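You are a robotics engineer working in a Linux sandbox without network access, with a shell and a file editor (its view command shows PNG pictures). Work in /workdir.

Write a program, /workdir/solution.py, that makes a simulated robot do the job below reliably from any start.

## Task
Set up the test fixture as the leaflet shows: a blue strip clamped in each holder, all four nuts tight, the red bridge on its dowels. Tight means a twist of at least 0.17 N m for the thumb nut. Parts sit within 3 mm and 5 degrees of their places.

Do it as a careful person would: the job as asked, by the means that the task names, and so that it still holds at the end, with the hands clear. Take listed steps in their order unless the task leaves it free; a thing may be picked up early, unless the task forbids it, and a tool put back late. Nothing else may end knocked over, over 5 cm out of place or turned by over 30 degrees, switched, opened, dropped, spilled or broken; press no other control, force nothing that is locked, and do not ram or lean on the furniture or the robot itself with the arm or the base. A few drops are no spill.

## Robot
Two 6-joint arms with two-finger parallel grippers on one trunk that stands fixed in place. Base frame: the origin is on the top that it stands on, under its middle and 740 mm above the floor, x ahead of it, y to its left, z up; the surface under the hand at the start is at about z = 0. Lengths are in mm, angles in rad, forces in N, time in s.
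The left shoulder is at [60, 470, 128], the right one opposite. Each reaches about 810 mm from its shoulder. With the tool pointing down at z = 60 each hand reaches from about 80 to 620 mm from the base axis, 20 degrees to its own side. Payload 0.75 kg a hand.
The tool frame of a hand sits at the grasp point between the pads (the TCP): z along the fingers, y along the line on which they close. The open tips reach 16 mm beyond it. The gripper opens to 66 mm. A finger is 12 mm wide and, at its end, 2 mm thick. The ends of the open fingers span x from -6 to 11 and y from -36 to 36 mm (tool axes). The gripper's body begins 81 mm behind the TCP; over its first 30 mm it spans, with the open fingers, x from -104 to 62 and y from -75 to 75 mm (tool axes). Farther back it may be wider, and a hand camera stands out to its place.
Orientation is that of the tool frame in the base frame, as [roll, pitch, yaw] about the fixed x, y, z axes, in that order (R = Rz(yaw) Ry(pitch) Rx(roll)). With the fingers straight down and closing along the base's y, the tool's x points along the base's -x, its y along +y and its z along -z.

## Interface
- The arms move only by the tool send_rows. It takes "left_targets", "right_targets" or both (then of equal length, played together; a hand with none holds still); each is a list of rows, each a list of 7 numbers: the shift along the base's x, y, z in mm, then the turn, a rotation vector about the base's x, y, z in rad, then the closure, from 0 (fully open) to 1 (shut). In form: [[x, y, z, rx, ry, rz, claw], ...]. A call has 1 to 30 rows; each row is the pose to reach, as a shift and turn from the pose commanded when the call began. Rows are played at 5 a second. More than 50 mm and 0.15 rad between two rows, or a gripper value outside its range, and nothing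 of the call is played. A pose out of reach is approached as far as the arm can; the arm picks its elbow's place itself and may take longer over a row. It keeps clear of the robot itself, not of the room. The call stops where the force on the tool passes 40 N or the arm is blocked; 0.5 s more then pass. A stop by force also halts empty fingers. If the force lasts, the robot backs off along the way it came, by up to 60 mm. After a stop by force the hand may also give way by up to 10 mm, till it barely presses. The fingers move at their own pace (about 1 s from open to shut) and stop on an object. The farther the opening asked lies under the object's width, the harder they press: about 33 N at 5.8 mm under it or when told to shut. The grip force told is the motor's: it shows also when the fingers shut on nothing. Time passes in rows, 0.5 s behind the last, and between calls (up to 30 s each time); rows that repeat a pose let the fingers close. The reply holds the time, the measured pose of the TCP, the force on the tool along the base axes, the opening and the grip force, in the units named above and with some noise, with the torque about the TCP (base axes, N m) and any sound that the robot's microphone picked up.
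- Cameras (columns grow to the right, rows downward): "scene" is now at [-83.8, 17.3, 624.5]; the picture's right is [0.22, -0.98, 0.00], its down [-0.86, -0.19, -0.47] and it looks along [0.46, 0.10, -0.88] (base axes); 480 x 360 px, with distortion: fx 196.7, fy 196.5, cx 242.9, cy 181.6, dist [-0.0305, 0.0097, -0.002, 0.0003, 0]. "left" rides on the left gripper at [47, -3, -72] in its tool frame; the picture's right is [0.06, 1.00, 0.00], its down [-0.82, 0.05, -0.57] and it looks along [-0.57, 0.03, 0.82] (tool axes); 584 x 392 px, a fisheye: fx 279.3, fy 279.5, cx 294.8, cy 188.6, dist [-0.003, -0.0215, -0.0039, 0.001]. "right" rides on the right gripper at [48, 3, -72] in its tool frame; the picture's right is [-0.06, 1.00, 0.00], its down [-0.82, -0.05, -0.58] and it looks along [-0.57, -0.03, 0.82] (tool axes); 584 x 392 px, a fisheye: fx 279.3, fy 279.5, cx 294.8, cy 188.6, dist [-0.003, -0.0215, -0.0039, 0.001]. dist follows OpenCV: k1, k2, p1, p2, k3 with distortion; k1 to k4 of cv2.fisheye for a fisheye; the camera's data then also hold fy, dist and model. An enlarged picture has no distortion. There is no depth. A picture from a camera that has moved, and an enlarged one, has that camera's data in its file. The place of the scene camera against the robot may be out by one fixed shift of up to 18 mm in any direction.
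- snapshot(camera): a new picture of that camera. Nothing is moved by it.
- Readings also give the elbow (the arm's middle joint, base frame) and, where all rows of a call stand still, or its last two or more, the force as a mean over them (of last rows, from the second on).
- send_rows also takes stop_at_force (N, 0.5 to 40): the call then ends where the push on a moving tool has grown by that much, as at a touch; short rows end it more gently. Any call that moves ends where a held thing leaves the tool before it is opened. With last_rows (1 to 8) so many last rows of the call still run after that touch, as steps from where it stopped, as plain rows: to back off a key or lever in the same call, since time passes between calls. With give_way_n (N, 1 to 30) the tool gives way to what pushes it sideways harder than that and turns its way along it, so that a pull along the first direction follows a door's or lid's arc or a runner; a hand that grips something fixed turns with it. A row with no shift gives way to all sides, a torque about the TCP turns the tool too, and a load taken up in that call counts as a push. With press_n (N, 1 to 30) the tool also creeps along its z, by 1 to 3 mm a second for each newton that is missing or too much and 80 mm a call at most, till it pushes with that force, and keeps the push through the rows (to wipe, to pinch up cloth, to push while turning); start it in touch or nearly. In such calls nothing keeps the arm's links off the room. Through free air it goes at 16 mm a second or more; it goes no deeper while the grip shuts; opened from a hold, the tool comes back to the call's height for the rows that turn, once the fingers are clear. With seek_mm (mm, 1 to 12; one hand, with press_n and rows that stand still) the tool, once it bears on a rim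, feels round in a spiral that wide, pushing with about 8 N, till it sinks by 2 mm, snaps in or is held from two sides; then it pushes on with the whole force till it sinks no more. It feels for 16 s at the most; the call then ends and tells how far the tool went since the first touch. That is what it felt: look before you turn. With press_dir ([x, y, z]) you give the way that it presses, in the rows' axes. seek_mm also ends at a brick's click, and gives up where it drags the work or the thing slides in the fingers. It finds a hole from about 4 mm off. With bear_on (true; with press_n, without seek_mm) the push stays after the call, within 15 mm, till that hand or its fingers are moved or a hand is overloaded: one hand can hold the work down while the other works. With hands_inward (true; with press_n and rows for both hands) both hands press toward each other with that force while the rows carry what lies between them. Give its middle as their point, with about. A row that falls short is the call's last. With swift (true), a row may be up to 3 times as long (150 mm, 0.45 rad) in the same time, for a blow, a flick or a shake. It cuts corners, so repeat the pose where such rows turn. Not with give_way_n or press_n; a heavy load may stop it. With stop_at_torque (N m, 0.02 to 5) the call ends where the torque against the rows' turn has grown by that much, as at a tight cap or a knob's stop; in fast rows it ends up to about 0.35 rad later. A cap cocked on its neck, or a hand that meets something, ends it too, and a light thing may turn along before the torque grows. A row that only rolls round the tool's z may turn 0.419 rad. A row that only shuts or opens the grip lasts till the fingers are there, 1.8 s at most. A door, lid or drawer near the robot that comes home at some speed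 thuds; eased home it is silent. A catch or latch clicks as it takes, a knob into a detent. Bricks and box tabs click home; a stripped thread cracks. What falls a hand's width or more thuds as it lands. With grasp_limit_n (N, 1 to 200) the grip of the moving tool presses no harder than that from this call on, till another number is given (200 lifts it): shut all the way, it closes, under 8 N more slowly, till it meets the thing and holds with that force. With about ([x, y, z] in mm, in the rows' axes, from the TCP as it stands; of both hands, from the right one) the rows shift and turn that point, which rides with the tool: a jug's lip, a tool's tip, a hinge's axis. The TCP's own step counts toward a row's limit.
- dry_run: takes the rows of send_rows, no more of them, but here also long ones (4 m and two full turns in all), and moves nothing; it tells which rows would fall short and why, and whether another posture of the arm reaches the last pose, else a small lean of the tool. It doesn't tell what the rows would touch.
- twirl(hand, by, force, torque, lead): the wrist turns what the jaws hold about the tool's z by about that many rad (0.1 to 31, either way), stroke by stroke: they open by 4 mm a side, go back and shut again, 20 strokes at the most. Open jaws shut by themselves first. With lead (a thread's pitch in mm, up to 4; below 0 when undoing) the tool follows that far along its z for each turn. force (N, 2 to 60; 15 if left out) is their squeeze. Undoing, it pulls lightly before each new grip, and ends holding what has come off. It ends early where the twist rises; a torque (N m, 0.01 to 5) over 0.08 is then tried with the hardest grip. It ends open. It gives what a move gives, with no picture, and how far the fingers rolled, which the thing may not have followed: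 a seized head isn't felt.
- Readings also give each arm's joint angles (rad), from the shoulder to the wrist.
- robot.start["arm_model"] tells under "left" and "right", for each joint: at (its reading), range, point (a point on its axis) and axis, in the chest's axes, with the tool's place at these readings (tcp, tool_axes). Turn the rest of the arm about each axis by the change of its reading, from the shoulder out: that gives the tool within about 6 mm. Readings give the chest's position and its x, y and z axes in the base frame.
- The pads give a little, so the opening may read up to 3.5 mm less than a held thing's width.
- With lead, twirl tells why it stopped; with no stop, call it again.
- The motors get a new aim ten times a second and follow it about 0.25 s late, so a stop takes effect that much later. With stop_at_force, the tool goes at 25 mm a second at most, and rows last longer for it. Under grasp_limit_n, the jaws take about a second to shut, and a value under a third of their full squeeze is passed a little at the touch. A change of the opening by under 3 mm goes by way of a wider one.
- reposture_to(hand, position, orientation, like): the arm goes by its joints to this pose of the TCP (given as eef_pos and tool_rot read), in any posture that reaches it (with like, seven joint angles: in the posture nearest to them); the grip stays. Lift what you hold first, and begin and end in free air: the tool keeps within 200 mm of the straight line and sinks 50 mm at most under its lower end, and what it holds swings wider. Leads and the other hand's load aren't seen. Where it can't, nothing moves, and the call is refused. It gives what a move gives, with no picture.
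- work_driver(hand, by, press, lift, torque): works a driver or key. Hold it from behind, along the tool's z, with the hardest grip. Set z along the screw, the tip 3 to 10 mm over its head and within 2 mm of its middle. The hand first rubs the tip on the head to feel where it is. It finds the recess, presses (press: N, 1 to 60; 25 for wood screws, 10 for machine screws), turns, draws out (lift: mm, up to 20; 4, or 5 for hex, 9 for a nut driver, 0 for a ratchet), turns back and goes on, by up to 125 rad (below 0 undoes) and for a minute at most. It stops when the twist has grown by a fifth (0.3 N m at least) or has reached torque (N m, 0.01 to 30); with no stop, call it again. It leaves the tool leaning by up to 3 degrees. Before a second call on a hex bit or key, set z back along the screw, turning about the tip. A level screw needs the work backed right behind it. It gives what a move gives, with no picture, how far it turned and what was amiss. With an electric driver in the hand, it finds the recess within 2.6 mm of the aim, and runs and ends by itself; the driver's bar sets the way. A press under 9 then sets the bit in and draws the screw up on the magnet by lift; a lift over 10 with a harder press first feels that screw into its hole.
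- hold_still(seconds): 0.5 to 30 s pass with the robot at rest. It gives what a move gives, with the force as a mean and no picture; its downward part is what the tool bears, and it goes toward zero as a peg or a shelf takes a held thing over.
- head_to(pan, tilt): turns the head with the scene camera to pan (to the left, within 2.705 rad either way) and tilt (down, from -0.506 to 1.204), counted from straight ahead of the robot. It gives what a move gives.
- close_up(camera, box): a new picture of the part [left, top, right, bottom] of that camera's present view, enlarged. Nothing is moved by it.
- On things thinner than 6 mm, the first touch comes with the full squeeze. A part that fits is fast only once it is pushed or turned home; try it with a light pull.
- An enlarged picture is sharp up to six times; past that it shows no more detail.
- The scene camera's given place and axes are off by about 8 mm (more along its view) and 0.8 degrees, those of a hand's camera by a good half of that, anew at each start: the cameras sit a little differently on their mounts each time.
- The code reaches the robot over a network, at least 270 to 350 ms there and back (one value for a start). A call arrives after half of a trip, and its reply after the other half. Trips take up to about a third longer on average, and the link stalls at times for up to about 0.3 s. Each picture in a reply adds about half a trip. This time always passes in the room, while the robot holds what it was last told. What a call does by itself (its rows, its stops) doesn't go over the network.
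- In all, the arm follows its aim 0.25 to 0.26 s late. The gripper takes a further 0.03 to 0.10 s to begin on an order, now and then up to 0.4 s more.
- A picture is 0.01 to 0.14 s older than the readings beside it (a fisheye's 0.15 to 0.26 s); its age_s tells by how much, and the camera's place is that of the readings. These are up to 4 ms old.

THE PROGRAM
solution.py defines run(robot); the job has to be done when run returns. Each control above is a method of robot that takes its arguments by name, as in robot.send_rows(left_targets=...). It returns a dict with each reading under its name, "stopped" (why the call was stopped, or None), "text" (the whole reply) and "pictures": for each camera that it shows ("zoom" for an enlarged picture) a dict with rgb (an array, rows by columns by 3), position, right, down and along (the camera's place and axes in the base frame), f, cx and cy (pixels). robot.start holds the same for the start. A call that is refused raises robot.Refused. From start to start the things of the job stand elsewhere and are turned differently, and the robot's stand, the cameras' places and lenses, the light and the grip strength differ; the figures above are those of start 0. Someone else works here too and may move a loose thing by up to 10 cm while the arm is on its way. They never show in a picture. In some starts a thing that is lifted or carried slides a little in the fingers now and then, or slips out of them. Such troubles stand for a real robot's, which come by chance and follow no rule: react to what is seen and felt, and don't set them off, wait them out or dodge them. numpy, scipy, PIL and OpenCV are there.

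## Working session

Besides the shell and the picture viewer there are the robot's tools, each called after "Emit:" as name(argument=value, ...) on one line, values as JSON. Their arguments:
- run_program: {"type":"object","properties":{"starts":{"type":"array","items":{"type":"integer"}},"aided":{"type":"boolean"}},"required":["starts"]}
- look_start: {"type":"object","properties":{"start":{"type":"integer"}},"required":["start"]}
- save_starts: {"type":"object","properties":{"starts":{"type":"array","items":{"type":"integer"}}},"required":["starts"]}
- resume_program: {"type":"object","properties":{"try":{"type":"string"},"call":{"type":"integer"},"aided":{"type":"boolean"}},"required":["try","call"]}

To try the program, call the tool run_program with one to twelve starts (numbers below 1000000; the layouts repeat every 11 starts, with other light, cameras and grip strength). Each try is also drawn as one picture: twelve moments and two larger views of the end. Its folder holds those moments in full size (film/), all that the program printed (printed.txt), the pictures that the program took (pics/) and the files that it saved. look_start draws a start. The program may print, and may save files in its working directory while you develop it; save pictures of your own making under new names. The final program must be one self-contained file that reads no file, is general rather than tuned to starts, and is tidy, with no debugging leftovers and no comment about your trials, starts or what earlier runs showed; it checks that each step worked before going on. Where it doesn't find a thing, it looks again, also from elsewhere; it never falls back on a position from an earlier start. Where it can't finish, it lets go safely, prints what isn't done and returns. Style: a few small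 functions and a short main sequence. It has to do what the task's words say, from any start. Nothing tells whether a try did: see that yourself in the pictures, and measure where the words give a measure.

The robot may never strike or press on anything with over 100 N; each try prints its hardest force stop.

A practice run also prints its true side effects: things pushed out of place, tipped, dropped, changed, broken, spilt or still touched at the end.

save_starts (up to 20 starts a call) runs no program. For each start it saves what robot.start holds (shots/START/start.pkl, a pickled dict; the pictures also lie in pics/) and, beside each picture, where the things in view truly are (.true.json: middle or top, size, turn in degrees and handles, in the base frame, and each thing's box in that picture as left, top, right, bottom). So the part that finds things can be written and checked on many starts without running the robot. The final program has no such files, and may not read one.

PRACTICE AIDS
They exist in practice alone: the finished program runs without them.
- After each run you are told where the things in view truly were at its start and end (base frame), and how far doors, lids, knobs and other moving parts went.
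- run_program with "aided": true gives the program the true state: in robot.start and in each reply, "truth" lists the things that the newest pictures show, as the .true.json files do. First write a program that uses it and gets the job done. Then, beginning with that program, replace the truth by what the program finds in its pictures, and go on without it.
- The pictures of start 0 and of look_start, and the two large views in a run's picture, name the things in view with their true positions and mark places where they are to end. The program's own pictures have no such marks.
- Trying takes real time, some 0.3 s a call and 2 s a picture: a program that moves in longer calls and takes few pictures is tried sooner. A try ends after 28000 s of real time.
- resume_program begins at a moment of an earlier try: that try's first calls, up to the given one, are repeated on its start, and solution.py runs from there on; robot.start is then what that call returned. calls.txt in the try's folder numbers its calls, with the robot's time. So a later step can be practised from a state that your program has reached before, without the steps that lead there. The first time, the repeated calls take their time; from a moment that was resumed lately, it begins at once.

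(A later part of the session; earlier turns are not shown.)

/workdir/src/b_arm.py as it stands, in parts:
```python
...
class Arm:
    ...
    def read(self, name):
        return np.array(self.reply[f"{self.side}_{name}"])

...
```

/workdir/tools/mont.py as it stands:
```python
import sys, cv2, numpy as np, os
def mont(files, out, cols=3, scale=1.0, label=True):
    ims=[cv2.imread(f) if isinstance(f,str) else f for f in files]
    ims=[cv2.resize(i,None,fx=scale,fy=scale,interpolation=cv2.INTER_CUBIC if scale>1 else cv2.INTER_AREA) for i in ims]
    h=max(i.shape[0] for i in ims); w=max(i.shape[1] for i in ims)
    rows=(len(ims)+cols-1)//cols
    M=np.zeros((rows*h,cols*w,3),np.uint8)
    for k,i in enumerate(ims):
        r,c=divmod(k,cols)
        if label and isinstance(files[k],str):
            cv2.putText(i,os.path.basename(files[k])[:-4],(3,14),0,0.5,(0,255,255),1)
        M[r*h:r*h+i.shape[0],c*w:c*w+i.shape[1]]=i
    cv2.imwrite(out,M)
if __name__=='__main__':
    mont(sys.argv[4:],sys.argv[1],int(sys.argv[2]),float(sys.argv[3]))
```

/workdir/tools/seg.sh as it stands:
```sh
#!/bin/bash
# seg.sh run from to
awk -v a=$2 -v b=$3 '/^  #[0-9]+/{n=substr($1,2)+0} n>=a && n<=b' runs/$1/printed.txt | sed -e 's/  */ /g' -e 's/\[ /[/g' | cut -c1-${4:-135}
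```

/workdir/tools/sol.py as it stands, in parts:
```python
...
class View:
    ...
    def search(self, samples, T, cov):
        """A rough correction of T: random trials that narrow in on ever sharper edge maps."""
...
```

```bash
cd /workdir && python3 tools/mont.py /tmp/m.jpg 2 0.7 runs/014_start25/fit_0168.jpg runs/014_start25/fit_0294.jpg runs/014_start25/fit_0333.jpg runs/014_start25/fit_0350.jpg; tools/seg.sh 014_start25 354 398 150
```

```text
 #354 close_up right
 fit learn_place base plate score 0.62 size 3949 d [0.64 0.24 -0. 0.04 -0.15 -0.04] at [131.6 56.44 -0. ]
 fit <genexpr> clamp disc score 0.73 size 303 d [0.04 -0.28 -0.12 -0.3 -0.97 0.01] at [80.83 -3.29 90.7 ]
 fit <genexpr> clamp disc score 0.73 size 303 d [0.08 -0.33 -0.06 -0.42 -1.43 0.28] at [80.87 -3.34 90.76]
 #355 t585 step_down r [0.2 1. -4.4] -> [81.6 -0.1 104. ] [1.1 0. 87.5] F [-0.6, 2.5, 4.5] 0.0 gap 32.7 
 > come_down 1 calls [-0.13 0.29 -0.09 -0.5 -1.08 0.06]
 #356 t586 step_down r [0.1 -0.2 -3. ] -> [81.7 -0.3 101.1] [1.1 0. 87.5] F [-0.5, 2.2, 4.0] 0.01 gap 32.7 
 #357 t588 step_down r [0. -0. -3.] -> [81.6 -0.8 98.4] [1.1 0. 87.4] F [0.1, 2.5, 4.7] -0.04 gap 32.7 
 #358 t589 step_down r [0. 0. -3.] -> [81.7 -0.5 96.5] [1.1 0. 87.4] F [-0.2, 2.5, 5.0] -0.02 gap 32.7 
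 #359 t591 step_down r [0. 0. -3.] -> [81.8 -0.3 93.5] [1.1 -0. 87.4] F [-0.8, 2.6, 4.6] -0.01 gap 32.7 
 #360 t592 step_down r [0. -0. -3.] -> [81.8 -0.1 90.2] [1.1 0. 87.4] F [0.2, 3.0, 4.7] -0.02 gap 32.7 
 #361 t594 step_down r [0. -0. -3.] -> [81.7 -0.2 87.4] [1.1 -0. 87.4] F [0.5, 3.2, 3.9] -0.05 gap 32.7 
 #362 t595 step_down r [0. -0. -3.] -> [82. -0.1 84.6] [1.1 -0.1 87.4] F [0.2, 7.2, 8.0] 0.03 gap 32.7 
 #363 t596 step_down r [0. -0. -3.] -> [81.9 -0.1 84.6] [1.1 -0.1 87.4] F [-0.8, 1.6, 11.2] -0.03 gap 32.7 
 #364 t598 step_down r [0. -0. -3.] -> [81.7 0.1 84.5] [1.1 -0.5 87.4] F [-0.2, 5.5, 15.9] -0.03 gap 32.7 
 #365 t599 lower r [0. 0. 6.] -> [81.7 -0.1 84.5] [1.1 -0.5 87.5] F [-1.0, -11.3, 3.0] -0.01 gap 32.7 
 > lower 10 calls [0.04 0.42 1.97 0.01 -1.13 0.13]
 #366 t600 slide r [-0.3 -2.8 -2.9] -> [81.9 -0.5 84.5] [1.1 -0.3 87.5] F [0.2, 0.9, 8.1] -0.04 gap 32.7 
 #367 t602 slide r [-0.3 -2.8 0.1] -> [82. -1. 84.5] [1. -0.1 87.4] F [0.7, 0.8, 3.1] -0.06 gap 32.1 
 #368 t603 slide r [-0.3 -2.8 0.1] -> [82. -1.1 84.4] [1.1 0.2 87.3] F [-0.1, 2.4, 1.3] 0.09 gap 32.2 
 #369 t604 slide r [-0.3 -2.8 0.1] -> [82.1 -1.5 84.5] [1.1 0.3 87.3] F [0.8, 8.5, -2.0] 0.03 gap 31.7 
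 #370 t606 slide r [-0.3 -2.8 0.1] -> [81.9 -3.4 84.6] [1.1 0.8 87.1] F [0.8, 9.0, -0.8] 0.06 gap 31.7 
 #371 t607 slide r [1.4 13.8 2.4] -> [81.9 -1.8 84.6] [1.1 0.6 87.1] F [-1.2, 4.6, 10.9] 0.02 gap 31.7 
 > slide 6 calls [0.22 -1.6 2.04 -1.03 -1.1 -0.25]
 #372 t608 step_down r [0. 0. -3.] -> [82. -1.8 84.5] [1. 0.3 87.1] F [-0.8, 5.1, 14.7] -0.03 gap 31.7 
 #373 t610 step_down r [0. 0. -3.] -> [82. -1.8 84.5] [1.2 -0. 87.1] F [-0.4, 0.4, 17.6] -0.02 gap 31.7 
 #374 t611 step_down r [0. 0. -3.] -> [81.9 -1.8 84.2] [1.2 -0.3 87.4] F [0.9, -1.4, 21.0] 0.07 gap 32.1 
 #375 t612 lower r [0. 0. 6.] -> [81.8 -1.5 84.1] [1.2 -0.3 87.4] F [-1.2, -9.7, 8.8] 0.03 gap 32.1 
 > lower 4 calls [0.12 -1.03 1.55 -0.22 -1.06 -0.04]
 #376 t614 slide r [-0.3 2.8 -3.1] -> [81.8 -1.5 84.1] [1.2 -0.4 87.3] F [-0.6, -2.4, 18.9] 0.01 gap 32.1 
 #377 t615 slide r [-0.3 2.8 -0.1] -> [81.8 -1.1 83.6] [1.1 -0.4 87.3] F [-1.3, -15.0, 16.3] -0.01 gap 32.1 
 #378 t616 slide r [-0.3 2.8 -0.1] -> [81.8 -0.9 83.7] [1.3 -0.8 87.1] F [-0.3, -15.0, 20.1] 0.01 gap 32.1 
 #379 t618 slide r [-0.3 2.8 -0.1] -> [81.8 -0.8 83.7] [1.4 -0.9 87. ] F [-1.3, -25.5, 19.3] 0.0 gap 32.2 
 #380 t619 slide r [-0.3 2.8 -0.1] -> [81.9 -0.3 83.4] [1.4 -1.2 86.7] F [-1.2, -23.7, 26.1] -0.17 gap 32.0 
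 #381 t620 slide r [-0.3 2.8 -0.1] -> [81.9 -0.1 83.3] [1.4 -1.7 86.5] F [-0.8, -25.7, 26.0] -0.16 gap 32.0 
 #382 t621 slide r [-0.3 2.8 -0. ] -> [82.2 0.2 83.5] [1.5 -1.9 86.4] F [-0.7, -1.0, 6.1] -0.01 gap 32.0 stopped in row 2 (right hand): the force on t
TROUBLE #382 stopped in row 2 (right hand): the force on the tool passed its limit at 49 N (the readings are from after the stop); the commanded pose 
 #383 t623 move r [0.1 -0.1 55.3] -> [81.8 0.4 126.2] [1.5 -0.1 86.5] F [-0.1, 1.3, -8.1] 0.01 gap 31.9 
 #384 t627 move r [41.1 -308. 4.3] -> [129.8 -305.2 149.6] [1.9 -2.6 68.1] F [2.3, 7.0, 1.5] 0.01 gap 31.9 
 #385 t630 move r [-1.6 -1.6 -105.9] -> [127.7 -308.6 46. ] [2.4 -0.7 67.6] F [1.1, -0.2, 5.2] 0.08 gap 31.9 
 #386 t631 step_down r [0.6 0.6 -3. ] -> [127.9 -307.1 42.3] [2.5 -0.8 68.1] F [-0.8, 0.7, 5.2] 0.08 gap 31.9 
 #387 t632 step_down r [0.4 -0.2 -3. ] -> [129.1 -307.6 39.9] [2.2 -1. 68.1] F [0.1, -0.1, 5.8] -0.06 gap 31.9 
 #388 t634 step_down r [-0.3 0.1 -3. ] -> [129.1 -306.9 37. ] [2.2 -0.9 68.1] F [1.0, 1.0, 5.7] -0.01 gap 31.9 
 #389 t635 step_down r [-0.3 -0.3 -3. ] -> [127.9 -307.1 33.7] [2.1 -1. 68.1] F [1.1, 1.2, 5.8] -0.03 gap 31.9 
 #390 t637 step_down r [0.4 -0.2 -3. ] -> [127.9 -306.9 30.9] [2.1 -0.9 68.2] F [-0.2, 2.0, 5.8] -0.01 gap 31.9 
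 #391 t638 step_down r [0.4 -0.3 -3. ] -> [128.3 -307.1 28.6] [2.1 -0.9 68.2] F [0.0, 1.3, 5.8] -0.05 gap 31.9 
 #392 t640 step_down r [0.1 -0.2 -3. ] -> [129. -307.5 25. ] [2.1 -0.9 68.2] F [0.1, 0.8, 5.9] 0.01 gap 31.9 
 #393 t641 step_down r [-0.2 0. -3. ] -> [129. -307.5 22.8] [2.1 -1. 68.2] F [-0.2, 0.3, 9.4] 0.03 gap 31.9 
 #394 t642 step_down r [0. -0. -3.] -> [129.7 -306.4 22.5] [1.9 -1.3 68.1] F [-2.8, -6.2, 31.9] -0.08 gap 31.9 
 #395 t644 lower r [0. 0. 6.] -> [128.8 -308.7 22.8] [2.1 -0.7 68.2] F [0.4, 3.3, -3.6] -0.02 gap 31.9 
 > lower 10 calls [0.15 -1.35 -0.62 0.21 -0.26 -0. ]
 #396 t645 grip r [0. 0. 0.] -> [128.2 -308.9 23.1] [2.1 -0.6 68.4] F [-0.1, 0.5, -3.0] -0.08 gap 48.2 
 #397 t648 move r [0.4 -0.3 55.1] -> [126.9 -312. 73.5] [2.2 0.2 68.6] F [-0.9, 1.1, -7.6] -0.08 gap 48.2 
===== #397 t648 install clamp disc
 #398 t650 move r [0.3 -0.3 64.5] -> [127. -311. 138.1] [2.2 0.2 68.3] F [1.2, 0.9, -6.4] -0.01 gap 48.2 
```

View /tmp/m.jpg

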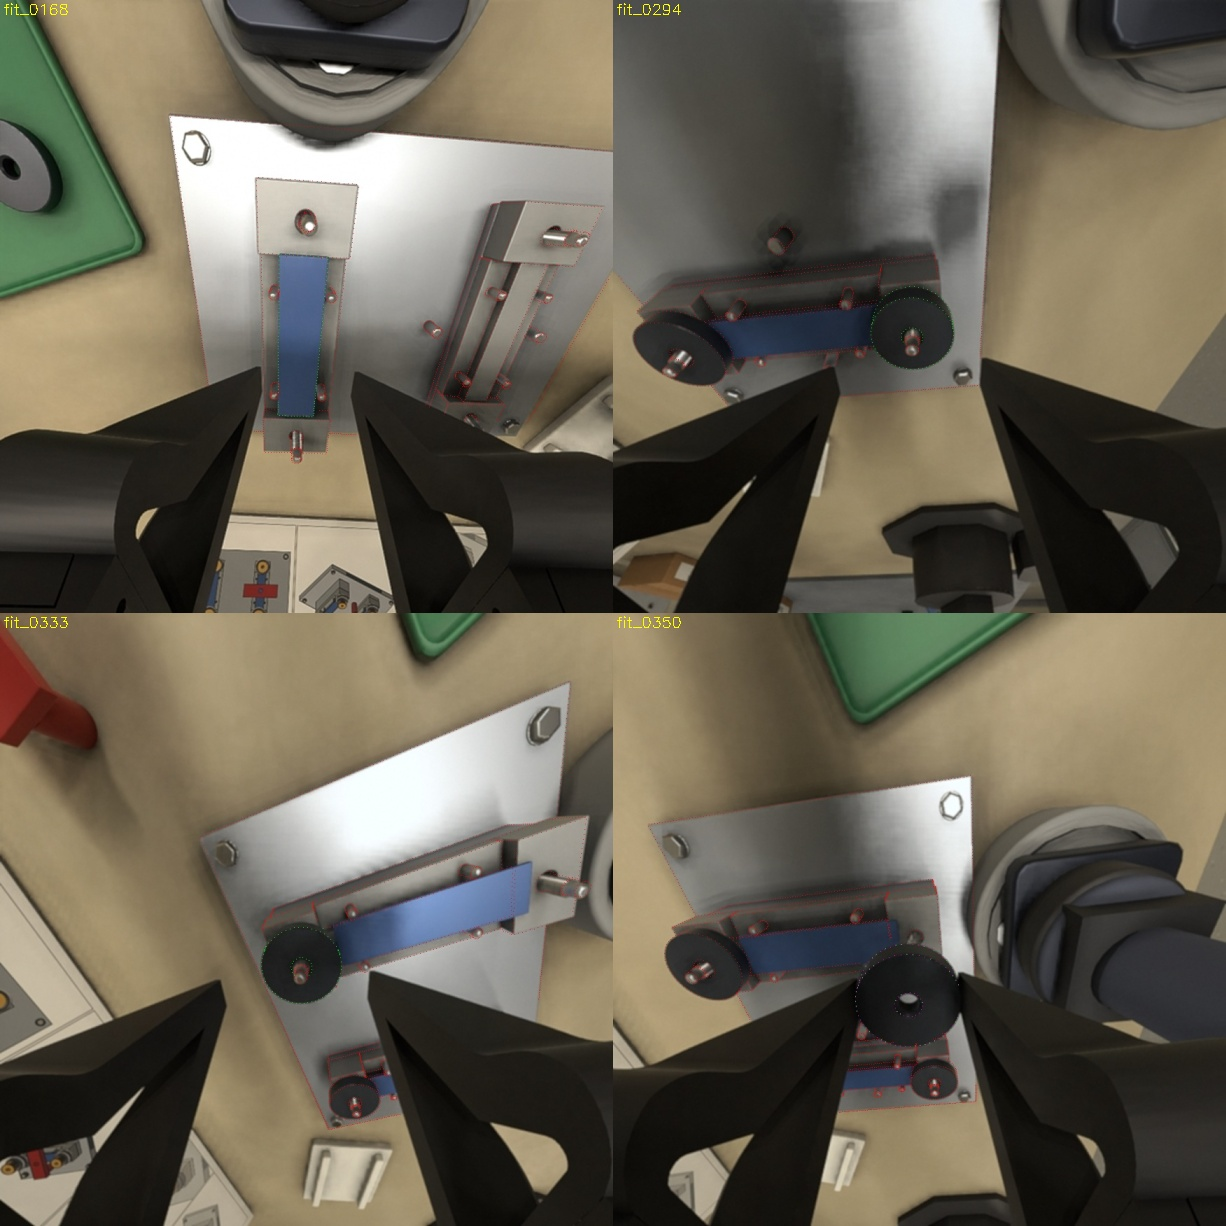

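```bash
cd /workdir && ls runs/014_start26/fit_0{1,2}*.jpg | xargs -n1 basename | tr '\n' ' '; tools/seg.sh 014_start26 172 246 150
```

```text
fit_0116.jpg fit_0119.jpg fit_0125.jpg fit_0127.jpg fit_0136.jpg fit_0140.jpg fit_0152.jpg fit_0159.jpg fit_0161.jpg fit_0170.jpg fit_0174.jpg fit_0189.jpg fit_0196.jpg fit_0198.jpg fit_0207.jpg fit_0211.jpg fit_0245.jpg fit_0252.jpg fit_0254.jpg fit_0262.jpg fit_0266.jpg fit_0297.jpg  #172 t283 step_down l [1. 1.5 -5.5] -> [134.6 86.6 64.3] [0.7 -0.1 0. ] F [0.9, -2.3, 4.9] 0.03 gap 17.6 
 #173 t284 step_down l [1.3 0.1 -0.2] -> [135.7 87.1 64.3] [1. -0.4 -0.1] F [-1.3, 1.5, 1.9] 0.04 gap 17.6 
 > come_down 2 calls [-0.52 0.35 0.31 0.41 -0.36 -0.36]
 #174 close_up left
 fit learn_place base plate score 0.66 size 1522 d [0.36 0.57 -0.48 -0.32 0.21 0.25] at [132.91 36.13 -0.48]
 fit <genexpr> strip score 0.98 size 336 d [0.14 0.26 0.42 -0.07 0.34 0.04] at [131.62 87.55 51.58]
 fit <genexpr> strip score 0.98 size 336 d [0.14 0.25 0.45 -0.27 0.4 0.05] at [131.62 87.55 51.61]
 #175 t287 step_down l [0.5 0. -4.3] -> [136.6 85.9 61.9] [1. -0.7 0.3] F [0.4, -1.5, 4.1] 0.06 gap 17.6 
 #176 t288 step_down l [-0.4 0.4 -1.9] -> [136.7 86.8 59.1] [1.2 -0.7 0.3] F [0.0, -2.8, 5.1] 0.09 gap 17.6 
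 #177 t290 step_down l [-0.5 -0.2 -0. ] -> [136.7 87.1 58.8] [1.2 -0.7 0.3] F [0.0, -2.3, 4.0] 0.03 gap 17.6 
 #178 t291 step_down l [-0.5 -0.5 -0. ] -> [136.6 87.3 58.4] [1.2 -0.7 0.4] F [-0.4, 0.8, 3.4] 0.0 gap 17.6 
 #179 t293 step_down l [-0.4 -0.6 -0. ] -> [136.1 86.1 58. ] [0.8 -0.3 0.3] F [-1.3, -1.6, 3.9] 0.0 gap 17.6 
 > come_down 5 calls [0.01 -0.51 -1.52 0.14 0.04 0.1 ]
 #180 t294 step_down l [-0. 0.3 -3. ] -> [136.4 85.3 57.1] [0.5 -0.3 0.2] F [0.8, -2.0, 10.2] 0.0 gap 17.6 
 #181 t296 step_down l [-0.1 0.7 -3. ] -> [136.5 85.4 56.7] [0.5 -0.4 0.1] F [0.1, 1.8, 9.8] 0.01 gap 17.6 
 #182 t297 step_down l [-0.2 0.7 -3. ] -> [136.6 85.4 55.5] [0.3 -0.5 -0. ] F [0.7, -1.2, 14.6] 0.01 gap 17.6 
 #183 t299 step_down l [-0.3 0.7 -3. ] -> [136.3 85.7 53.4] [0.4 -0.5 -0. ] F [0.3, -2.2, 11.6] -0.06 gap 17.9 
 #184 t300 step_down l [-0. 0. -3.] -> [136.4 87.2 50. ] [0.9 -0.4 0.5] F [0.1, 0.1, 17.6] 0.03 gap 13.6 
 #185 t302 step_down l [-0. 0. -3.] -> [136.3 87.3 50. ] [0.8 -0.4 0.5] F [0.1, 0.9, 22.9] 0.06 gap 13.6 
 #186 t303 lower l [-0. 0. 6.] -> [136.4 87.4 50. ] [0.8 -0.4 0.5] F [-0.6, 2.6, 12.2] 0.01 gap 13.6 
 > lower 7 calls [0.24 0.77 -2.52 0.15 -0. 0.28]
 #187 t304 grip l [0. 0. 0.] -> [136.2 88.5 48.7] [1.2 -0.3 0.2] F [1.0, -0.1, 10.4] -0.01 gap 32.6 
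 #188 t307 move l [0.7 0.1 54.9] -> [135.7 91.2 90.3] [2.8 0.2 0.5] F [0.0, -1.9, -6.9] -0.01 gap 32.6 
 #189 close_up left
 fit learn_place base plate score 0.66 size 2354 d [-0.22 -0.67 -0.08 -0. 0.29 0.06] at [132.33 34.89 -0.08]
 fit inspect strip score 0.99 size 464 d [0.06 7.17 0.6 0.01 -1.63 -0.34] at [132.35 94.73 39.8 ]
TROUBLE #189 the strip does not sit in its place
===== #189 t307 install strip
 #190 t309 grip l [0. 0. 0.] -> [135.5 91.2 91. ] [2.8 0.1 0.4] F [1.1, -2.2, -6.3] -0.05 gap 32.6 
 #191 dry every row is in reach
 #192 dry every row is in reach
 #193 t312 move l [0.4 -0. 46.9] -> [135.7 89.8 136.9] [3.1 0.2 0.4] F [0.1, -1.4, -6.9] -0.05 gap 32.6 
 #194 t313 move l [-0.6 4.9 -7.1] -> [134.7 92.9 136. ] [-0.4 -0.3 -0. ] F [3.0, -13.0, 1.1] -0.01 gap 32.6 
 #195 t315 move l [0.6 1.8 -12.7] -> [136.1 94.6 127.6] [-1.1 -0. 0. ] F [0.2, -4.3, 4.1] -0.01 gap 32.6 
 #196 close_up left
 fit find strip score 0.96 size 354 d [-0.74 0.29 -0.47 -0.07 -0.52 -0.14] at [132.61 95.02 39.34]
 fit find strip score 0.87 size 119 d [0. -0.08 -0.04 0. -0. 0. ] at [107.35 94.66 39.76]
 fit find strip score 0.73 size 263 d [1.19 -0.61 -3.76 -0. -0.02 -0.23] at [159.54 95.12 36.04]
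 fit find strip score 0.55 size 523 d [0.07 0.03 -0.3 0.09 0. -0.06] at [134.42 113.76 39.5 ]
 #197 t318 move l [-1. 0.4 -44.6] -> [136. 94.4 86.1] [-0.3 0.1 0.2] F [0.4, -0.8, 4.6] 0.04 gap 32.6 
 #198 close_up left
 fit find strip score 0.96 size 370 d [-0.32 -0.16 -0.35 -0.13 -0.59 -0.21] at [132.29 94.86 38.99]
 fit find strip score 0.75 size 275 d [0.41 -0.13 -1.4 -0. -0.01 -0.31] at [159.01 94.89 37.93]
 fit find strip score 0.77 size 270 d [0.17 -0.13 -1.84 -0. -0.03 -0.13] at [106.77 94.89 37.5 ]
 fit find strip score 0.68 size 457 d [0.07 0.01 -0.01 -0.09 -0. -0.28] at [132.67 76.03 39.33]
 #199 t321 move l [-0.9 0.5 -21.5] -> [135. 95.8 64.5] [-0.1 -0.3 0.1] F [0.3, -1.1, 5.5] 0.0 gap 32.6 
 #200 t323 step_down l [0.2 -0.7 -6. ] -> [135.1 95.3 58.1] [-0.1 -0.3 0.1] F [0.7, -2.2, 5.7] 0.0 gap 32.6 
 #201 t324 step_down l [0.1 -0.3 -4.5] -> [135.3 94.8 54. ] [-0.1 -0.3 0.1] F [0.4, -1.5, 4.1] -0.02 gap 32.6 
 #202 t326 step_down l [-0. 0. -1.2] -> [135.2 94.9 52. ] [-0.2 -0.3 0. ] F [0.5, -2.8, 4.7] 0.02 gap 32.6 
 > come_down 3 calls [-0.07 0.02 -0.52 -0.2 -0.26 0.01]
 #203 t327 grip l [0. 0. 0.] -> [135.1 89.8 51.9] [-1.5 -0.5 0.2] F [1.4, -6.0, -0.6] 0.01 gap 16.7 
 #204 t329 move l [1.1 0. 81.5] -> [135.1 97.4 120.5] [1.4 0.1 -0.5] F [-0.1, -1.4, -6.8] 0.05 gap 16.5 
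 #205 t331 move l [-0.1 -9.8 4.9] -> [136.2 89.4 128.8] [-0.1 -0.1 0.3] F [-0.3, 3.6, -4.7] -0.03 gap 16.5 
 #206 t332 move l [-1.4 -1.8 -41.1] -> [135.7 84.1 98. ] [-1.6 -0.4 0.9] F [1.1, -0.9, 5.7] 0.02 gap 16.1 
 #207 close_up left
 fit learn_place base plate score 0.73 size 2219 d [-0.08 0.51 1.34 -0.76 -0.04 -0.16] at [132.47 36.07 1.34]
 fit <genexpr> strip score 0.85 size 327 d [0.23 1.52 1.16 -0.62 0.12 -0.48] at [132.97 84.69 84.78]
 fit <genexpr> strip score 0.94 size 445 d [0.28 1.69 2.91 17.59 -0.74 -0.4 ] at [133.02 84.87 86.53]
 #208 t337 move l [-3.6 5.9 -30.1] -> [132. 89.5 60.7] [-16.2 1.2 0.3] F [2.3, -11.1, -2.7] -0.03 gap 16.1 
 #209 t338 step_down l [2.3 -0.4 0.1] -> [133.7 89.9 60.5] [-16.3 1. 0.5] F [1.3, -4.7, -2.9] 0.0 gap 16.0 
 #210 t339 step_down l [1.1 -0.7 0.2] -> [135.6 89.1 60.6] [-16.5 0.5 0.7] F [2.1, -7.7, -3.9] 0.06 gap 16.0 
 > come_down 2 calls [0.58 0.02 -0.15 1.04 -0.59 0.07]
 #211 close_up left
 fit learn_place base plate score 0.68 size 1937 d [-1.23 -0.24 -0.5 -0.68 0.19 -0.29] at [131.32 35.32 -0.5 ]
 fit <genexpr> strip score 0.95 size 424 d [-0.56 -0.06 0.16 1.13 -0.14 0.19] at [133.07 87.44 50.94]
 fit <genexpr> strip score 0.94 size 437 d [-0.57 0.02 0.44 2.59 0.16 0.15] at [133.07 87.52 51.21]
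 #212 t342 step_down l [-0.6 0.1 -3.8] -> [136.5 88.1 61.7] [-16.9 0.6 0.9] F [1.0, -4.7, 1.0] -0.05 gap 16.0 
 #213 t344 step_down l [-0.6 0.8 -4.4] -> [136.1 87.3 60.8] [-17.4 0.4 0.3] F [-0.8, -1.9, 5.2] -0.12 gap 16.4 
 #214 t345 step_down l [-0.4 1.5 -3.8] -> [136. 88.3 57.7] [-17. 0.4 0.4] F [-0.5, -2.9, 9.4] -0.1 gap 16.4 
 #215 t347 step_down l [-0.3 0.7 -1.1] -> [136. 88.3 57.6] [-17.3 0.4 0.4] F [0.1, -5.1, 9.5] -0.08 gap 16.4 
 #216 t348 step_down l [-0.3 0.7 -1.1] -> [136.1 88.3 57.6] [-17.3 0.6 0.9] F [0.0, -0.1, 5.9] 0.05 gap 16.3 
 #217 t350 step_down l [-0.4 0.7 -1.1] -> [134.9 85.8 58.5] [-17.7 0.5 0.6] F [1.0, -8.7, 4.2] -0.17 gap 1.3 
 #218 t351 step_down l [0.5 2.6 -2.3] -> [135. 85.9 58.2] [-17.8 0.6 0.2] F [0.9, -10.7, 7.4] 0.29 gap 1.3 
 #219 t353 step_down l [0.5 2.5 -2.1] -> [134.8 85.6 57.9] [-17.7 0.4 0.4] F [-0.1, -8.1, 6.4] 0.13 gap 1.1 
 #220 t354 step_down l [0.6 2.7 -1.9] -> [134.8 85.6 58. ] [-17.5 0.3 0.6] F [0.9, -15.7, 6.0] 0.12 gap 1.3 
 #221 t356 step_down l [0.6 2.7 -1.9] -> [134.8 85.5 58.1] [-17.1 0.2 0.5] F [-0.2, -13.0, 6.2] 0.22 gap 1.3 
 #222 t357 step_down l [0.6 2.7 -2. ] -> [134.8 85.6 58. ] [-17. 0. 0.5] F [-0.5, -15.6, 7.1] 0.26 gap 1.3 
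 #223 t359 step_down l [0.6 2.7 -1.9] -> [134.8 85.7 58.1] [-16.9 -0. 0.4] F [0.7, -18.2, 6.8] 0.27 gap 1.3 
 #224 t360 step_down l [0.5 2.6 -1.9] -> [135.5 90.7 56.6] [-15.5 -0.5 0.5] F [-2.3, -9.8, 19.7] 0.07 gap 1.3 
 > come_down 13 calls [0.04 1.82 -0.11 3.17 -1.77 0.01]
 #225 t362 step_down l [-0. -1. -2.7] -> [135.9 92.1 56.4] [-15.1 -0.5 0.4] F [-1.4, -5.9, 27.2] 0.13 gap 1.4 
 #226 t363 lower l [0. 0. 6.] -> [135.8 94. 56.3] [-14.8 -0.4 0.2] F [-1.8, -9.1, 17.5] 0.06 gap 1.4 
 > lower 2 calls [0.34 5.21 6.67 3.95 -1.67 -0.23]
 #227 t364 slide l [-0.2 -2.8 -2.3] -> [135.8 94. 56.2] [-14.9 -0.4 -0.1] F [-2.3, -2.7, 30.8] -0.02 gap 1.4 
 #228 t365 slide l [-0.2 -2.8 0.7] -> [135.8 93.4 55.9] [-15.2 -0.4 -0. ] F [-1.8, 0.0, 28.8] -0.03 gap 1.4 
 #229 t367 slide l [-0.2 -2.8 0.7] -> [136. 92.6 55.8] [-15.7 -0.4 -0. ] F [-1.6, 2.5, 29.0] -0.05 gap 1.4 
 #230 t368 slide l [-0.2 -2.8 0.7] -> [136.2 90.9 55.8] [-16.5 -0. -0.1] F [-1.5, 3.6, 26.2] 0.0 gap 1.4 
 #231 t369 slide l [-0.2 -2.8 0.8] -> [136.3 89.6 55.6] [-17.1 -0. -0.1] F [-2.7, 3.0, 24.7] -0.07 gap 1.4 
 #232 t370 slide l [-0.2 -2.8 0.8] -> [136.4 88.7 55.9] [-17.3 -0. 0. ] F [-2.6, 8.1, 23.2] -0.13 gap 1.4 
 #233 t372 slide l [-0.2 -2.8 0.8] -> [136.4 85.6 55.5] [-18.1 -0.1 0.2] F [-4.0, 9.5, 21.8] -0.07 gap 1.4 
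 #234 t373 slide l [1.3 19.4 -2.1] -> [136.3 95.8 55.9] [-14.9 -0.2 0.5] F [-1.2, -7.1, 16.4] 0.16 gap 1.4 
 > slide 8 calls [0.86 6.98 6.21 3.85 -1.49 0. ]
 #235 t375 step_down l [0. 0. -3.] -> [136.3 96.2 55.8] [-14.7 -0.2 0.4] F [-0.9, -5.4, 25.3] 0.14 gap 1.4 
 #236 t376 lower l [0. 0. 6.] -> [136.3 98.5 55.3] [-14.2 -0.3 0.2] F [-0.8, -4.8, 13.6] 0.13 gap 1.4 
 > lower 2 calls [0.86 9.79 5.67 4.52 -1.52 -0.29]
 #237 t377 slide l [-0.2 -2.8 -2.4] -> [136.3 98.4 55.3] [-14.1 -0.3 0.2] F [-2.5, 3.4, 20.5] -0.02 gap 1.4 
 #238 t378 slide l [-0.2 -2.8 0.6] -> [136.4 98.1 55. ] [-14.4 -0.3 0.3] F [-2.2, 4.9, 27.7] -0.04 gap 1.4 
 #239 t380 slide l [-0.2 -2.8 0.6] -> [136.4 97. 54.9] [-14.9 -0.3 0.4] F [-1.7, 7.6, 28.1] -0.03 gap 1.4 
 #240 t381 slide l [-0.2 -2.8 0.7] -> [136.1 96.4 55. ] [-15. -0.3 0.4] F [-4.4, 12.3, 28.6] -0.02 gap 1.4 
 #241 t382 slide l [-0.2 -2.8 0.7] -> [136.2 96.3 54.7] [-15.6 0.4 0.4] F [-3.4, 13.2, 32.8] -0.06 gap 1.3 
 #242 t384 slide l [-0.2 -2.8 0.7] -> [136.3 96.3 54.8] [-15.7 0.4 0.3] F [0.1, -0.2, 4.1] -0.05 gap 1.3 stopped in row 2 (left hand): the force on th
TROUBLE #242 stopped in row 2 (left hand): the force on the tool passed its limit at 43 N (the readings are from after the stop); the commanded pose i
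 #243 t385 grip l [0. 0. 0.] -> [136.1 96.3 54.8] [-15.7 0.4 0.4] F [0.0, 1.3, 1.2] -0.06 gap 33.0 
 #244 t388 move l [1.3 0.1 54.5] -> [135.6 96.9 102.8] [-14.9 0.9 0.1] F [-0.1, -0.6, -7.7] 0.05 gap 33.0 
 #245 close_up left
 fit learn_place base plate score 0.67 size 4336 d [0.46 -0.28 0.18 0.56 0.27 0.1 ] at [133.01 35.28 0.18]
 fit inspect strip score 1.05 size 310 d [0.59 6.58 -0.36 -0.67 0.02 0.2 ] at [132.88 94.14 38.84]
TROUBLE #245 the strip does not sit in its place
===== #245 t388 install strip
 #246 t391 grip l [0. 0. 0.] -> [135.1 97.1 103.3] [-15. 0.7 -0.1] F [0.7, -1.8, -6.5] 0.02 gap 33.0 
```

```bash
cd /workdir && python3 tools/mont.py /tmp/m.jpg 2 0.7 runs/014_start26/fit_0174.jpg runs/014_start26/fit_0189.jpg runs/014_start26/fit_0198.jpg runs/014_start26/fit_0245.jpg
```

```text
(no output)
```

View /tmp/m.jpg

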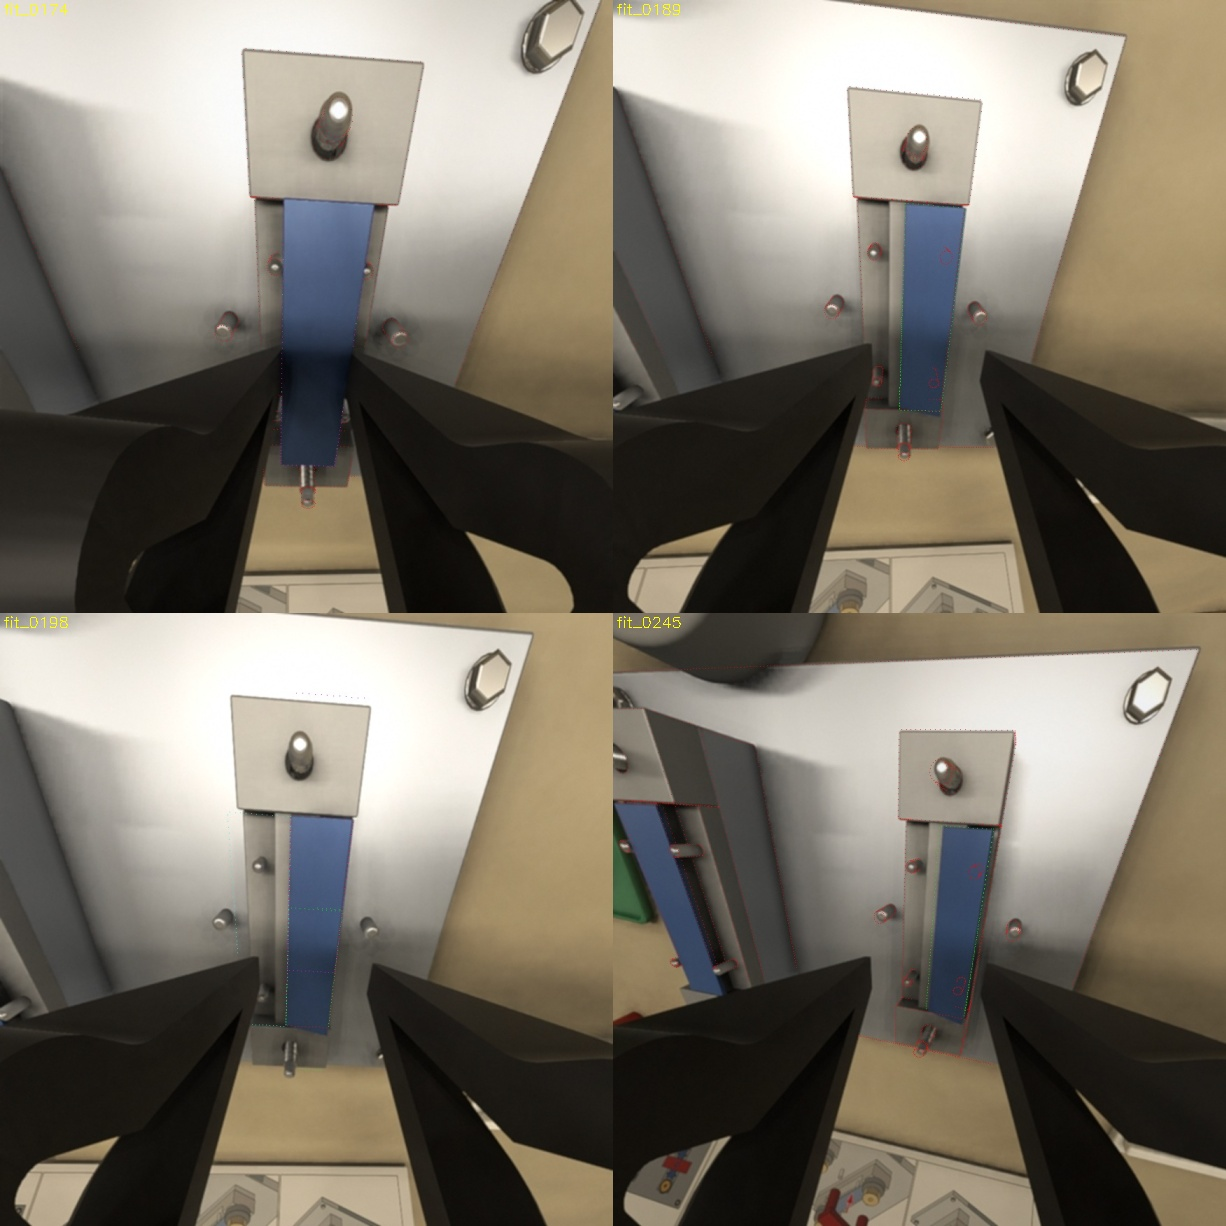

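```bash
cd /workdir && cat tools/zstat.py | head -50; cat > tools/ins.py <<'E'
import re, sys, glob
kind = sys.argv[1]
for d in sorted(sum((glob.glob(f"runs/{a}") for a in sys.argv[2:]), [])):
    text = open(d + "/printed.txt").read()
    for seg in text.split("=====")[1:]:
        head = seg.split("\n")[0]
        if not head.endswith("install " + kind): continue
        lines = seg.split("\n")
        out = []
        for i, l in enumerate(lines):
            l = re.sub(" +", " ", l).replace("[ ", "[")
            if l.startswith(" > lower"):
                n = int(l.split()[2])
                F = [re.search(r"F \[.*?, .*?, (.*?)\]", x).group(1) for x in lines[i-n:i-1]][-5:]
                out.append("L" + l[l.index("["):] + " F " + ",".join(F))
            if l.startswith(" > slide"): out.append("SLIDE")
            if "fit inspect" in l: out.append("I " + l.split("score ")[1][:4] + l[l.index(" d "):l.index(" at ")][2:])
            if "TROUBLE" in l: out.append("TROUBLE")
        print(d[5:], head.split()[0], " | ".join(out)[:260])
E
python3 tools/ins.py strip '014_*'
```

```text
import pickle, numpy as np, sys
np.set_printoptions(precision=1, suppress=True, linewidth=200)
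for d in sys.argv[1:]:
    L=pickle.load(open(f'runs/{d}/log.pkl','rb'))['log']; print(d)
    cams={e['n']:e['args']['camera'] for e in L if e['call']=='close_up'}
    seen={}
    for e in L:
        if e['call']=='fit' and cams[e['n']]!='scene' and e['name'] not in('base plate','fingers') and e['fit']['score']>.5 and e['who']=='find':
            P=e['fit']['pose']; c=np.linalg.inv(e['camera'])@P
            if abs(c[0,3])<20 and np.linalg.norm(P[:2,3]-e['camera'][:2,3])<75: seen.setdefault(e['n'],(e['name'],cams[e['n']][0],P[:3,3],np.linalg.norm(c[:3,3]),e['fit']['score']))
    ns=sorted(seen)
    for a in ns:
        if a+2 in seen: print(a,*seen[a][:3],f"{seen[a][3]:.0f} {seen[a][4]:.2f} |",seen[a+2][2],f"{seen[a+2][3]:.0f} {seen[a+2][4]:.2f}")
014_start22 #108 L[0.33 -0.62 -1.07 -0.92 0.38 0.02] F 3.9,4.5,8.2,12.7,17.0 | I 1.01 [-0.17 -0.48 0.16 -0.1 0.32 0.09]
014_start22 #144 L[0.38 -1.75 -0.34 -0.56 0.42 0.24] F 4.4,3.6,10.3,17.4,21.0 | I 1.01 [-0.42 -0.75 0.75 0.05 0.27 0. ]
014_start23 #110 L[0.16 0.55 0.76 0.32 0.82 -0.06] F 4.1,5.5,8.7,13.4 | I 1.01 [0.18 0.5 1. 0. -0.14 0.12]
014_start23 #147 L[0.49 0.91 -0.76 0.68 0.12 -0.08] F 4.2,3.6,6.3,13.1,17.1 | I 1.01 [0.51 0.51 0.13 -0.01 -0.06 0.02]
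014_start24 #129 TROUBLE
014_start24 #150 L[0.16 0.34 -2.27 2.53 -0.36 -0.14] F 11.5,10.2,12.0,16.3,18.5 | I 1.03 [0.19 -0.28 1.43 -0.12 0.11 -0.1 ]
014_start24 #204 L[0.2 1.08 0.29 0.17 0.84 0.07] F 4.2,4.5,7.5,14.3,17.8 | I 1.03 [-0.11 0.87 1.16 -0.02 -0.3 -0. ]
014_start25 #134 L[-0.96 -0.48 0.93 -0.45 1.72 -0.24] F 3.7,6.5,9.8,14.3 | I 1.01 [-1.19 -0.69 0.71 0.03 1.81 -0.41]
014_start25 #168 L[0.25 -0.75 -1.24 0.15 0.35 0. ] F 4.7,3.8,3.9,10.8,18.6 | I 1.00 [-0.83 -0.35 0.02 0.03 0.15 -0.24]
014_start26 #116 L[0.39 -0.59 -0.19 -0.36 -0.23 0.35] F 5.8,5.8,8.8,13.8,15.6 | I 1.02 [0.27 -0.5 0.41 0. 0.1 0.38]
014_start26 #152 L[0.24 0.77 -2.52 0.15 -0. 0.28] F 9.8,14.6,11.6,17.6,22.9 | I 0.99 [0.06 7.17 0.6 0.01 -1.63 -0.34] | TROUBLE
014_start26 #189 L[0.34 5.21 6.67 3.95 -1.67 -0.23] F 27.2 | SLIDE | L[0.86 9.79 5.67 4.52 -1.52 -0.29] F 25.3 | TROUBLE | I 1.05 [0.59 6.58 -0.36 -0.67 0.02 0.2 ] | TROUBLE
014_start26 #245 L[0.88 -1.65 9.49 0. -0.12 0.24] F 17.4,25.5 | SLIDE | L[-1.49 0.33 2.23 0.79 0.28 -0.54] F 6.0,10.1,18.8 | TROUBLE | I 0.00 [0. 0. 0. -0. -0. -0.] | TROUBLE
014_start26 #297 TROUBLE | I 0.00 [0. 0. 0. -0. -0. -0.] | TROUBLE
014_start26 #315 TROUBLE | I 0.00 [0. 0. 0. -0. -0. -0.] | TROUBLE
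014_start26 #332 TROUBLE
014_start26 #365 TROUBLE
014_start27 #123 L[-0.23 -0.23 -0.42 -0.31 0.8 -0.29] F 1.6,5.3,9.5,12.5 | I 1.01 [-0.43 -0.3 -0.02 -0.11 0.06 -0.33]
014_start27 #161 L[-0.13 -0.53 0.2 0.18 0.77 -0.09] F 4.2,4.1,6.5,16.7,19.3 | I 1.01 [-0.57 -0.23 0.61 0.04 0.27 0.04]
014_start28 #178 L[0.06 -1.45 -0.72 -0.97 0.5 0.04] F 4.8,3.5,6.7,13.0,15.8 | I 1.01 [-0.2 -1.03 -0.29 -0.03 -0.14 -0.23]
014_start28 #220 L[0.26 -1.6 -0.43 -0.49 -0. 0.1 ] F 8.7,10.2,6.9,12.7,17.3 | I 1.02 [-0. -0.18 0.03 0.01 0.25 0.16]
014_start29 #121 L[0.48 -0.67 -0.59 -0.41 -0.2 -0.26] F 5.0,5.0,8.4,13.5,15.5 | I 1.01 [0.36 -0.29 -0.12 0.15 0.52 -0.35]
014_start29 #161 L[0.21 -0.3 -0.24 -0.04 0.21 -0.23] F 5.0,4.2,8.7,16.1,20.3 | I 1.00 [-0.74 -0.39 0.44 -0.05 0.26 -0.26]
014_start30 #105 L[0.47 -0.22 1.76 1.7 -0.76 0.01] F 1.7,2.5,6.4,8.4,9.2 | SLIDE | L[0.26 -1.33 0.59 1.58 -0.36 -0.12] F 1.9,6.2,11.1 | I 1.01 [0.07 -0.86 1.55 0.04 -0.44 0.05]
014_start30 #154 L[0.73 0.51 -0.71 0.39 0.03 0.11] F 3.4,3.9,6.6,14.2,16.2 | I 1.01 [0.42 0.72 0.59 -0.04 -0.01 -0.02]
014_start31 #117 L[-0.18 -1.14 0.26 -0.22 0.42 0.26] F 4.3,4.6,5.6,12.3,16.0 | I 1.02 [-0.33 -0.74 0.39 -0.04 -0.11 0.28]
014_start31 #154 L[0.55 -1.05 -3.18 -0.92 -0.08 -0.06] F 4.6,6.5,15.7,17.4,19.1 | I 1.01 [0.54 -0.62 0.17 0.02 -0.41 0.01]
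```

```bash
cd /workdir && python3 tools/ins.py "strip holder" '014_*' | cut -c10-200 | grep -v '^[0-9]* #[0-9]* TROUBLE$'; echo; python3 tools/ins.py "bridge" '014_*' | cut -c10-200
```

```text
22 #2 L[-0.89 -0.88 0.06 -0.46 0.05 -0.11] F -0.1,0.0,3.8,8.7,11.6 | I 0.75 [-0.94 -0.49 0.39 0.2 0.59 -0.01]
22 #52 L[0.67 -0.93 -1.13 -0.08 -0.1 -0.16] F -0.2,-1.0,2.3,7.7,15.1 | I 0.70 [-0.32 0.72 -0.26 -0.31 0.56 -0.16]
23 #2 L[-0.09 1.03 0.68 0.9 -0.75 0.48] F 0.7,0.7,6.5,11.8,14.5 | I 0.72 [0.56 0.37 0.05 -0.13 -0.31 0.37]
23 #65 L[0.01 0.4 -0.72 0.32 -0.17 0.16] F 0.6,1.1,7.2,14.5,17.4 | I 0.70 [0.16 0.38 -0.75 -0.09 -0.19 0.06]
24 #20 L[-0.3 0.41 0.58 0.73 -0.28 -0.38] F 1.6,-1.2,0.2,8.7,13.6 | I 0.71 [0.08 -0.21 0.16 -0.34 -0.29 -0.38]
24 #81 L[0.29 0.44 -0.77 -0.12 0.33 -0.17] F 0.2,-0.2,4.0,12.2,14.6 | I 0.73 [0.66 0.51 -1.06 -0.28 -0.72 0.16]
25 #25 L[0.02 -0.49 0.54 -0.67 -0.01 0.03] F -0.1,0.3,2.6,7.5,13.2 | I 0.71 [-1.05 -0.77 0.53 0.03 0.47 -0.06]
25 #77 L[0.2 -0.6 -0.42 -0.27 -0.01 -0.49] F 0.4,0.5,5.3,12.6,18.5 | I 0.69 [-0.62 0.73 -0.04 0.18 0.4 -0.05]
26 #2 L[-0.18 -0.79 0.3 -0.18 -0.15 0.2 ] F -0.1,-1.5,2.2,9.5,14.1 | I 0.76 [-0.12 -0.54 0.32 0.05 0.54 0.29]
26 #56 L[0.16 0.72 36.44 -0.39 0.02 0.3 ] F 2.2,7.1,12.4 | SLIDE | L[0.67 0.71 -0.5 -0.44 -0.28 0.33] F 1.0,0.7,2.1,9.6,15.0 | I 0.70 [0.46 0.58 -0.13 -0.16 0.8 0.32]
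27 #2 L[-1.01 -0.08 0.71 -0.93 0.31 -0.57] F 0.8,-0.1,1.7,9.5,11.9 | I 0.71 [-0.7 0.35 0.41 0.11 0.21 -0.57]
27 #62 L[-0.44 -0.28 -0.38 -0.81 0. -0.21] F 0.2,0.5,3.1,6.7,13.9 | I 0.67 [-0.45 0.7 0.39 -0.31 0.62 -0.03]
28 #2 L[-0.04 -0.5 0.13 -0.09 0.34 -0.74] F 1.1,0.9,5.5,9.2,13.8 | I 0.72 [-0.01 -0.2 0.35 -0.06 0.57 -0.71]
28 #113 L[-0.16 -1.24 -1.8 -3.09 -0.49 -0.31] F 0.3,2.0,3.4,10.8,15.1 | I 0.68 [-0.27 1.14 0.15 0.5 0.4 0.03]
29 #2 L[-0.72 -0.69 0.02 -0.29 0.39 -0.69] F 0.0,-0.1,1.1,9.0,13.0 | I 0.72 [-1.3 -0.21 0.37 0.03 0.31 -0.81]
29 #55 L[0.19 -1.03 -0.5 -0.44 0.24 -0.4 ] F 0.9,-0.1,2.7,11.0,14.2 | I 0.68 [-0.57 0.56 0.07 -0.01 0.55 -0.15]
30 #2 L[-0.21 1.07 0.14 1.08 -0.1 0.04] F 0.6,0.2,6.9,11.7,14.2 | I 0.72 [0.02 0.68 -0.13 -0.25 -0.38 0.08]
30 #54 L[-0.3 0.18 -0.69 0.22 -0.11 -0.03] F 0.3,1.3,0.4,7.0,12.1 | I 0.71 [-0.33 0.25 -1.35 -0.43 -0.72 0.05]
31 #2 L[-0.69 0.38 0.12 -0.07 0.2 -0. ] F -0.7,-1.6,0.4,7.1,9.8 | I 0.73 [-0.76 0.3 0.46 -0.03 0.4 0.05]
31 #67 L[1.29 -0.19 -0.11 -0.41 -0.91 -0.24] F 0.1,0.2,5.4,9.3,16.1 | I 0.68 [1.05 -0.39 -0.32 0.08 0.13 -0.08]
32 #2 L[0.21 -0.72 0.36 -0.31 0.44 0.26] F -0.7,2.5,4.8,10.4,15.0 | I 0.74 [0.06 -0.58 0.37 0.3 0.34 0.14]

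22 #688 L[0.89 1.48 -0.16 0.88 -0.07 -0.16] F 4.0,4.2,6.8,12.3,13.5 | I 0.93 [-0. 0.53 -0.12 -0.18 0.12 -0.14]
24 #744 L[0.67 -0.74 -0.33 -0.14 -0.64 0.27] F 4.1,3.5,5.4,10.9,16.2 | I 0.96 [0.19 -0.29 0.04 -0.04 -0.16 0.18]
25 #862 L[0.24 1.37 12.23 0.87 0.53 0.16] F 5.4,8.8,13.3 | SLIDE | L[0.1 0.91 -0.07 0.87 0.36 0.1 ] F 4.6,5.3,6.9,13.2,14.9 | I 0.93 [0.01 0.66 -0.25 0.23 0.1 0.12]
27 #699 L[0.15 1.51 -0.13 2.04 -0.51 -0.2 ] F 4.0,4.1,6.7,9.8,13.2 | I 0.92 [0.51 0.44 -0.22 0.24 -0. -0.22]
28 #863 L[0.12 -0.01 -0.3 0.4 -0.07 -0.05] F 2.1,4.1,4.6,11.6,13.2 | I 0.93 [-0.04 -0.44 -0.05 -0.4 0.24 -0.08]
29 #727 L[-0.04 0.09 12.07 0.98 0.52 -0.14] F 8.0,6.9,11.6 | SLIDE | L[0.25 0.7 0.2 1.06 0.34 -0.15] F 4.3,5.5,6.4,10.2,13.8 | I 0.93 [-0. 0.09 0.06 0.05 0.11 -0.06]
```

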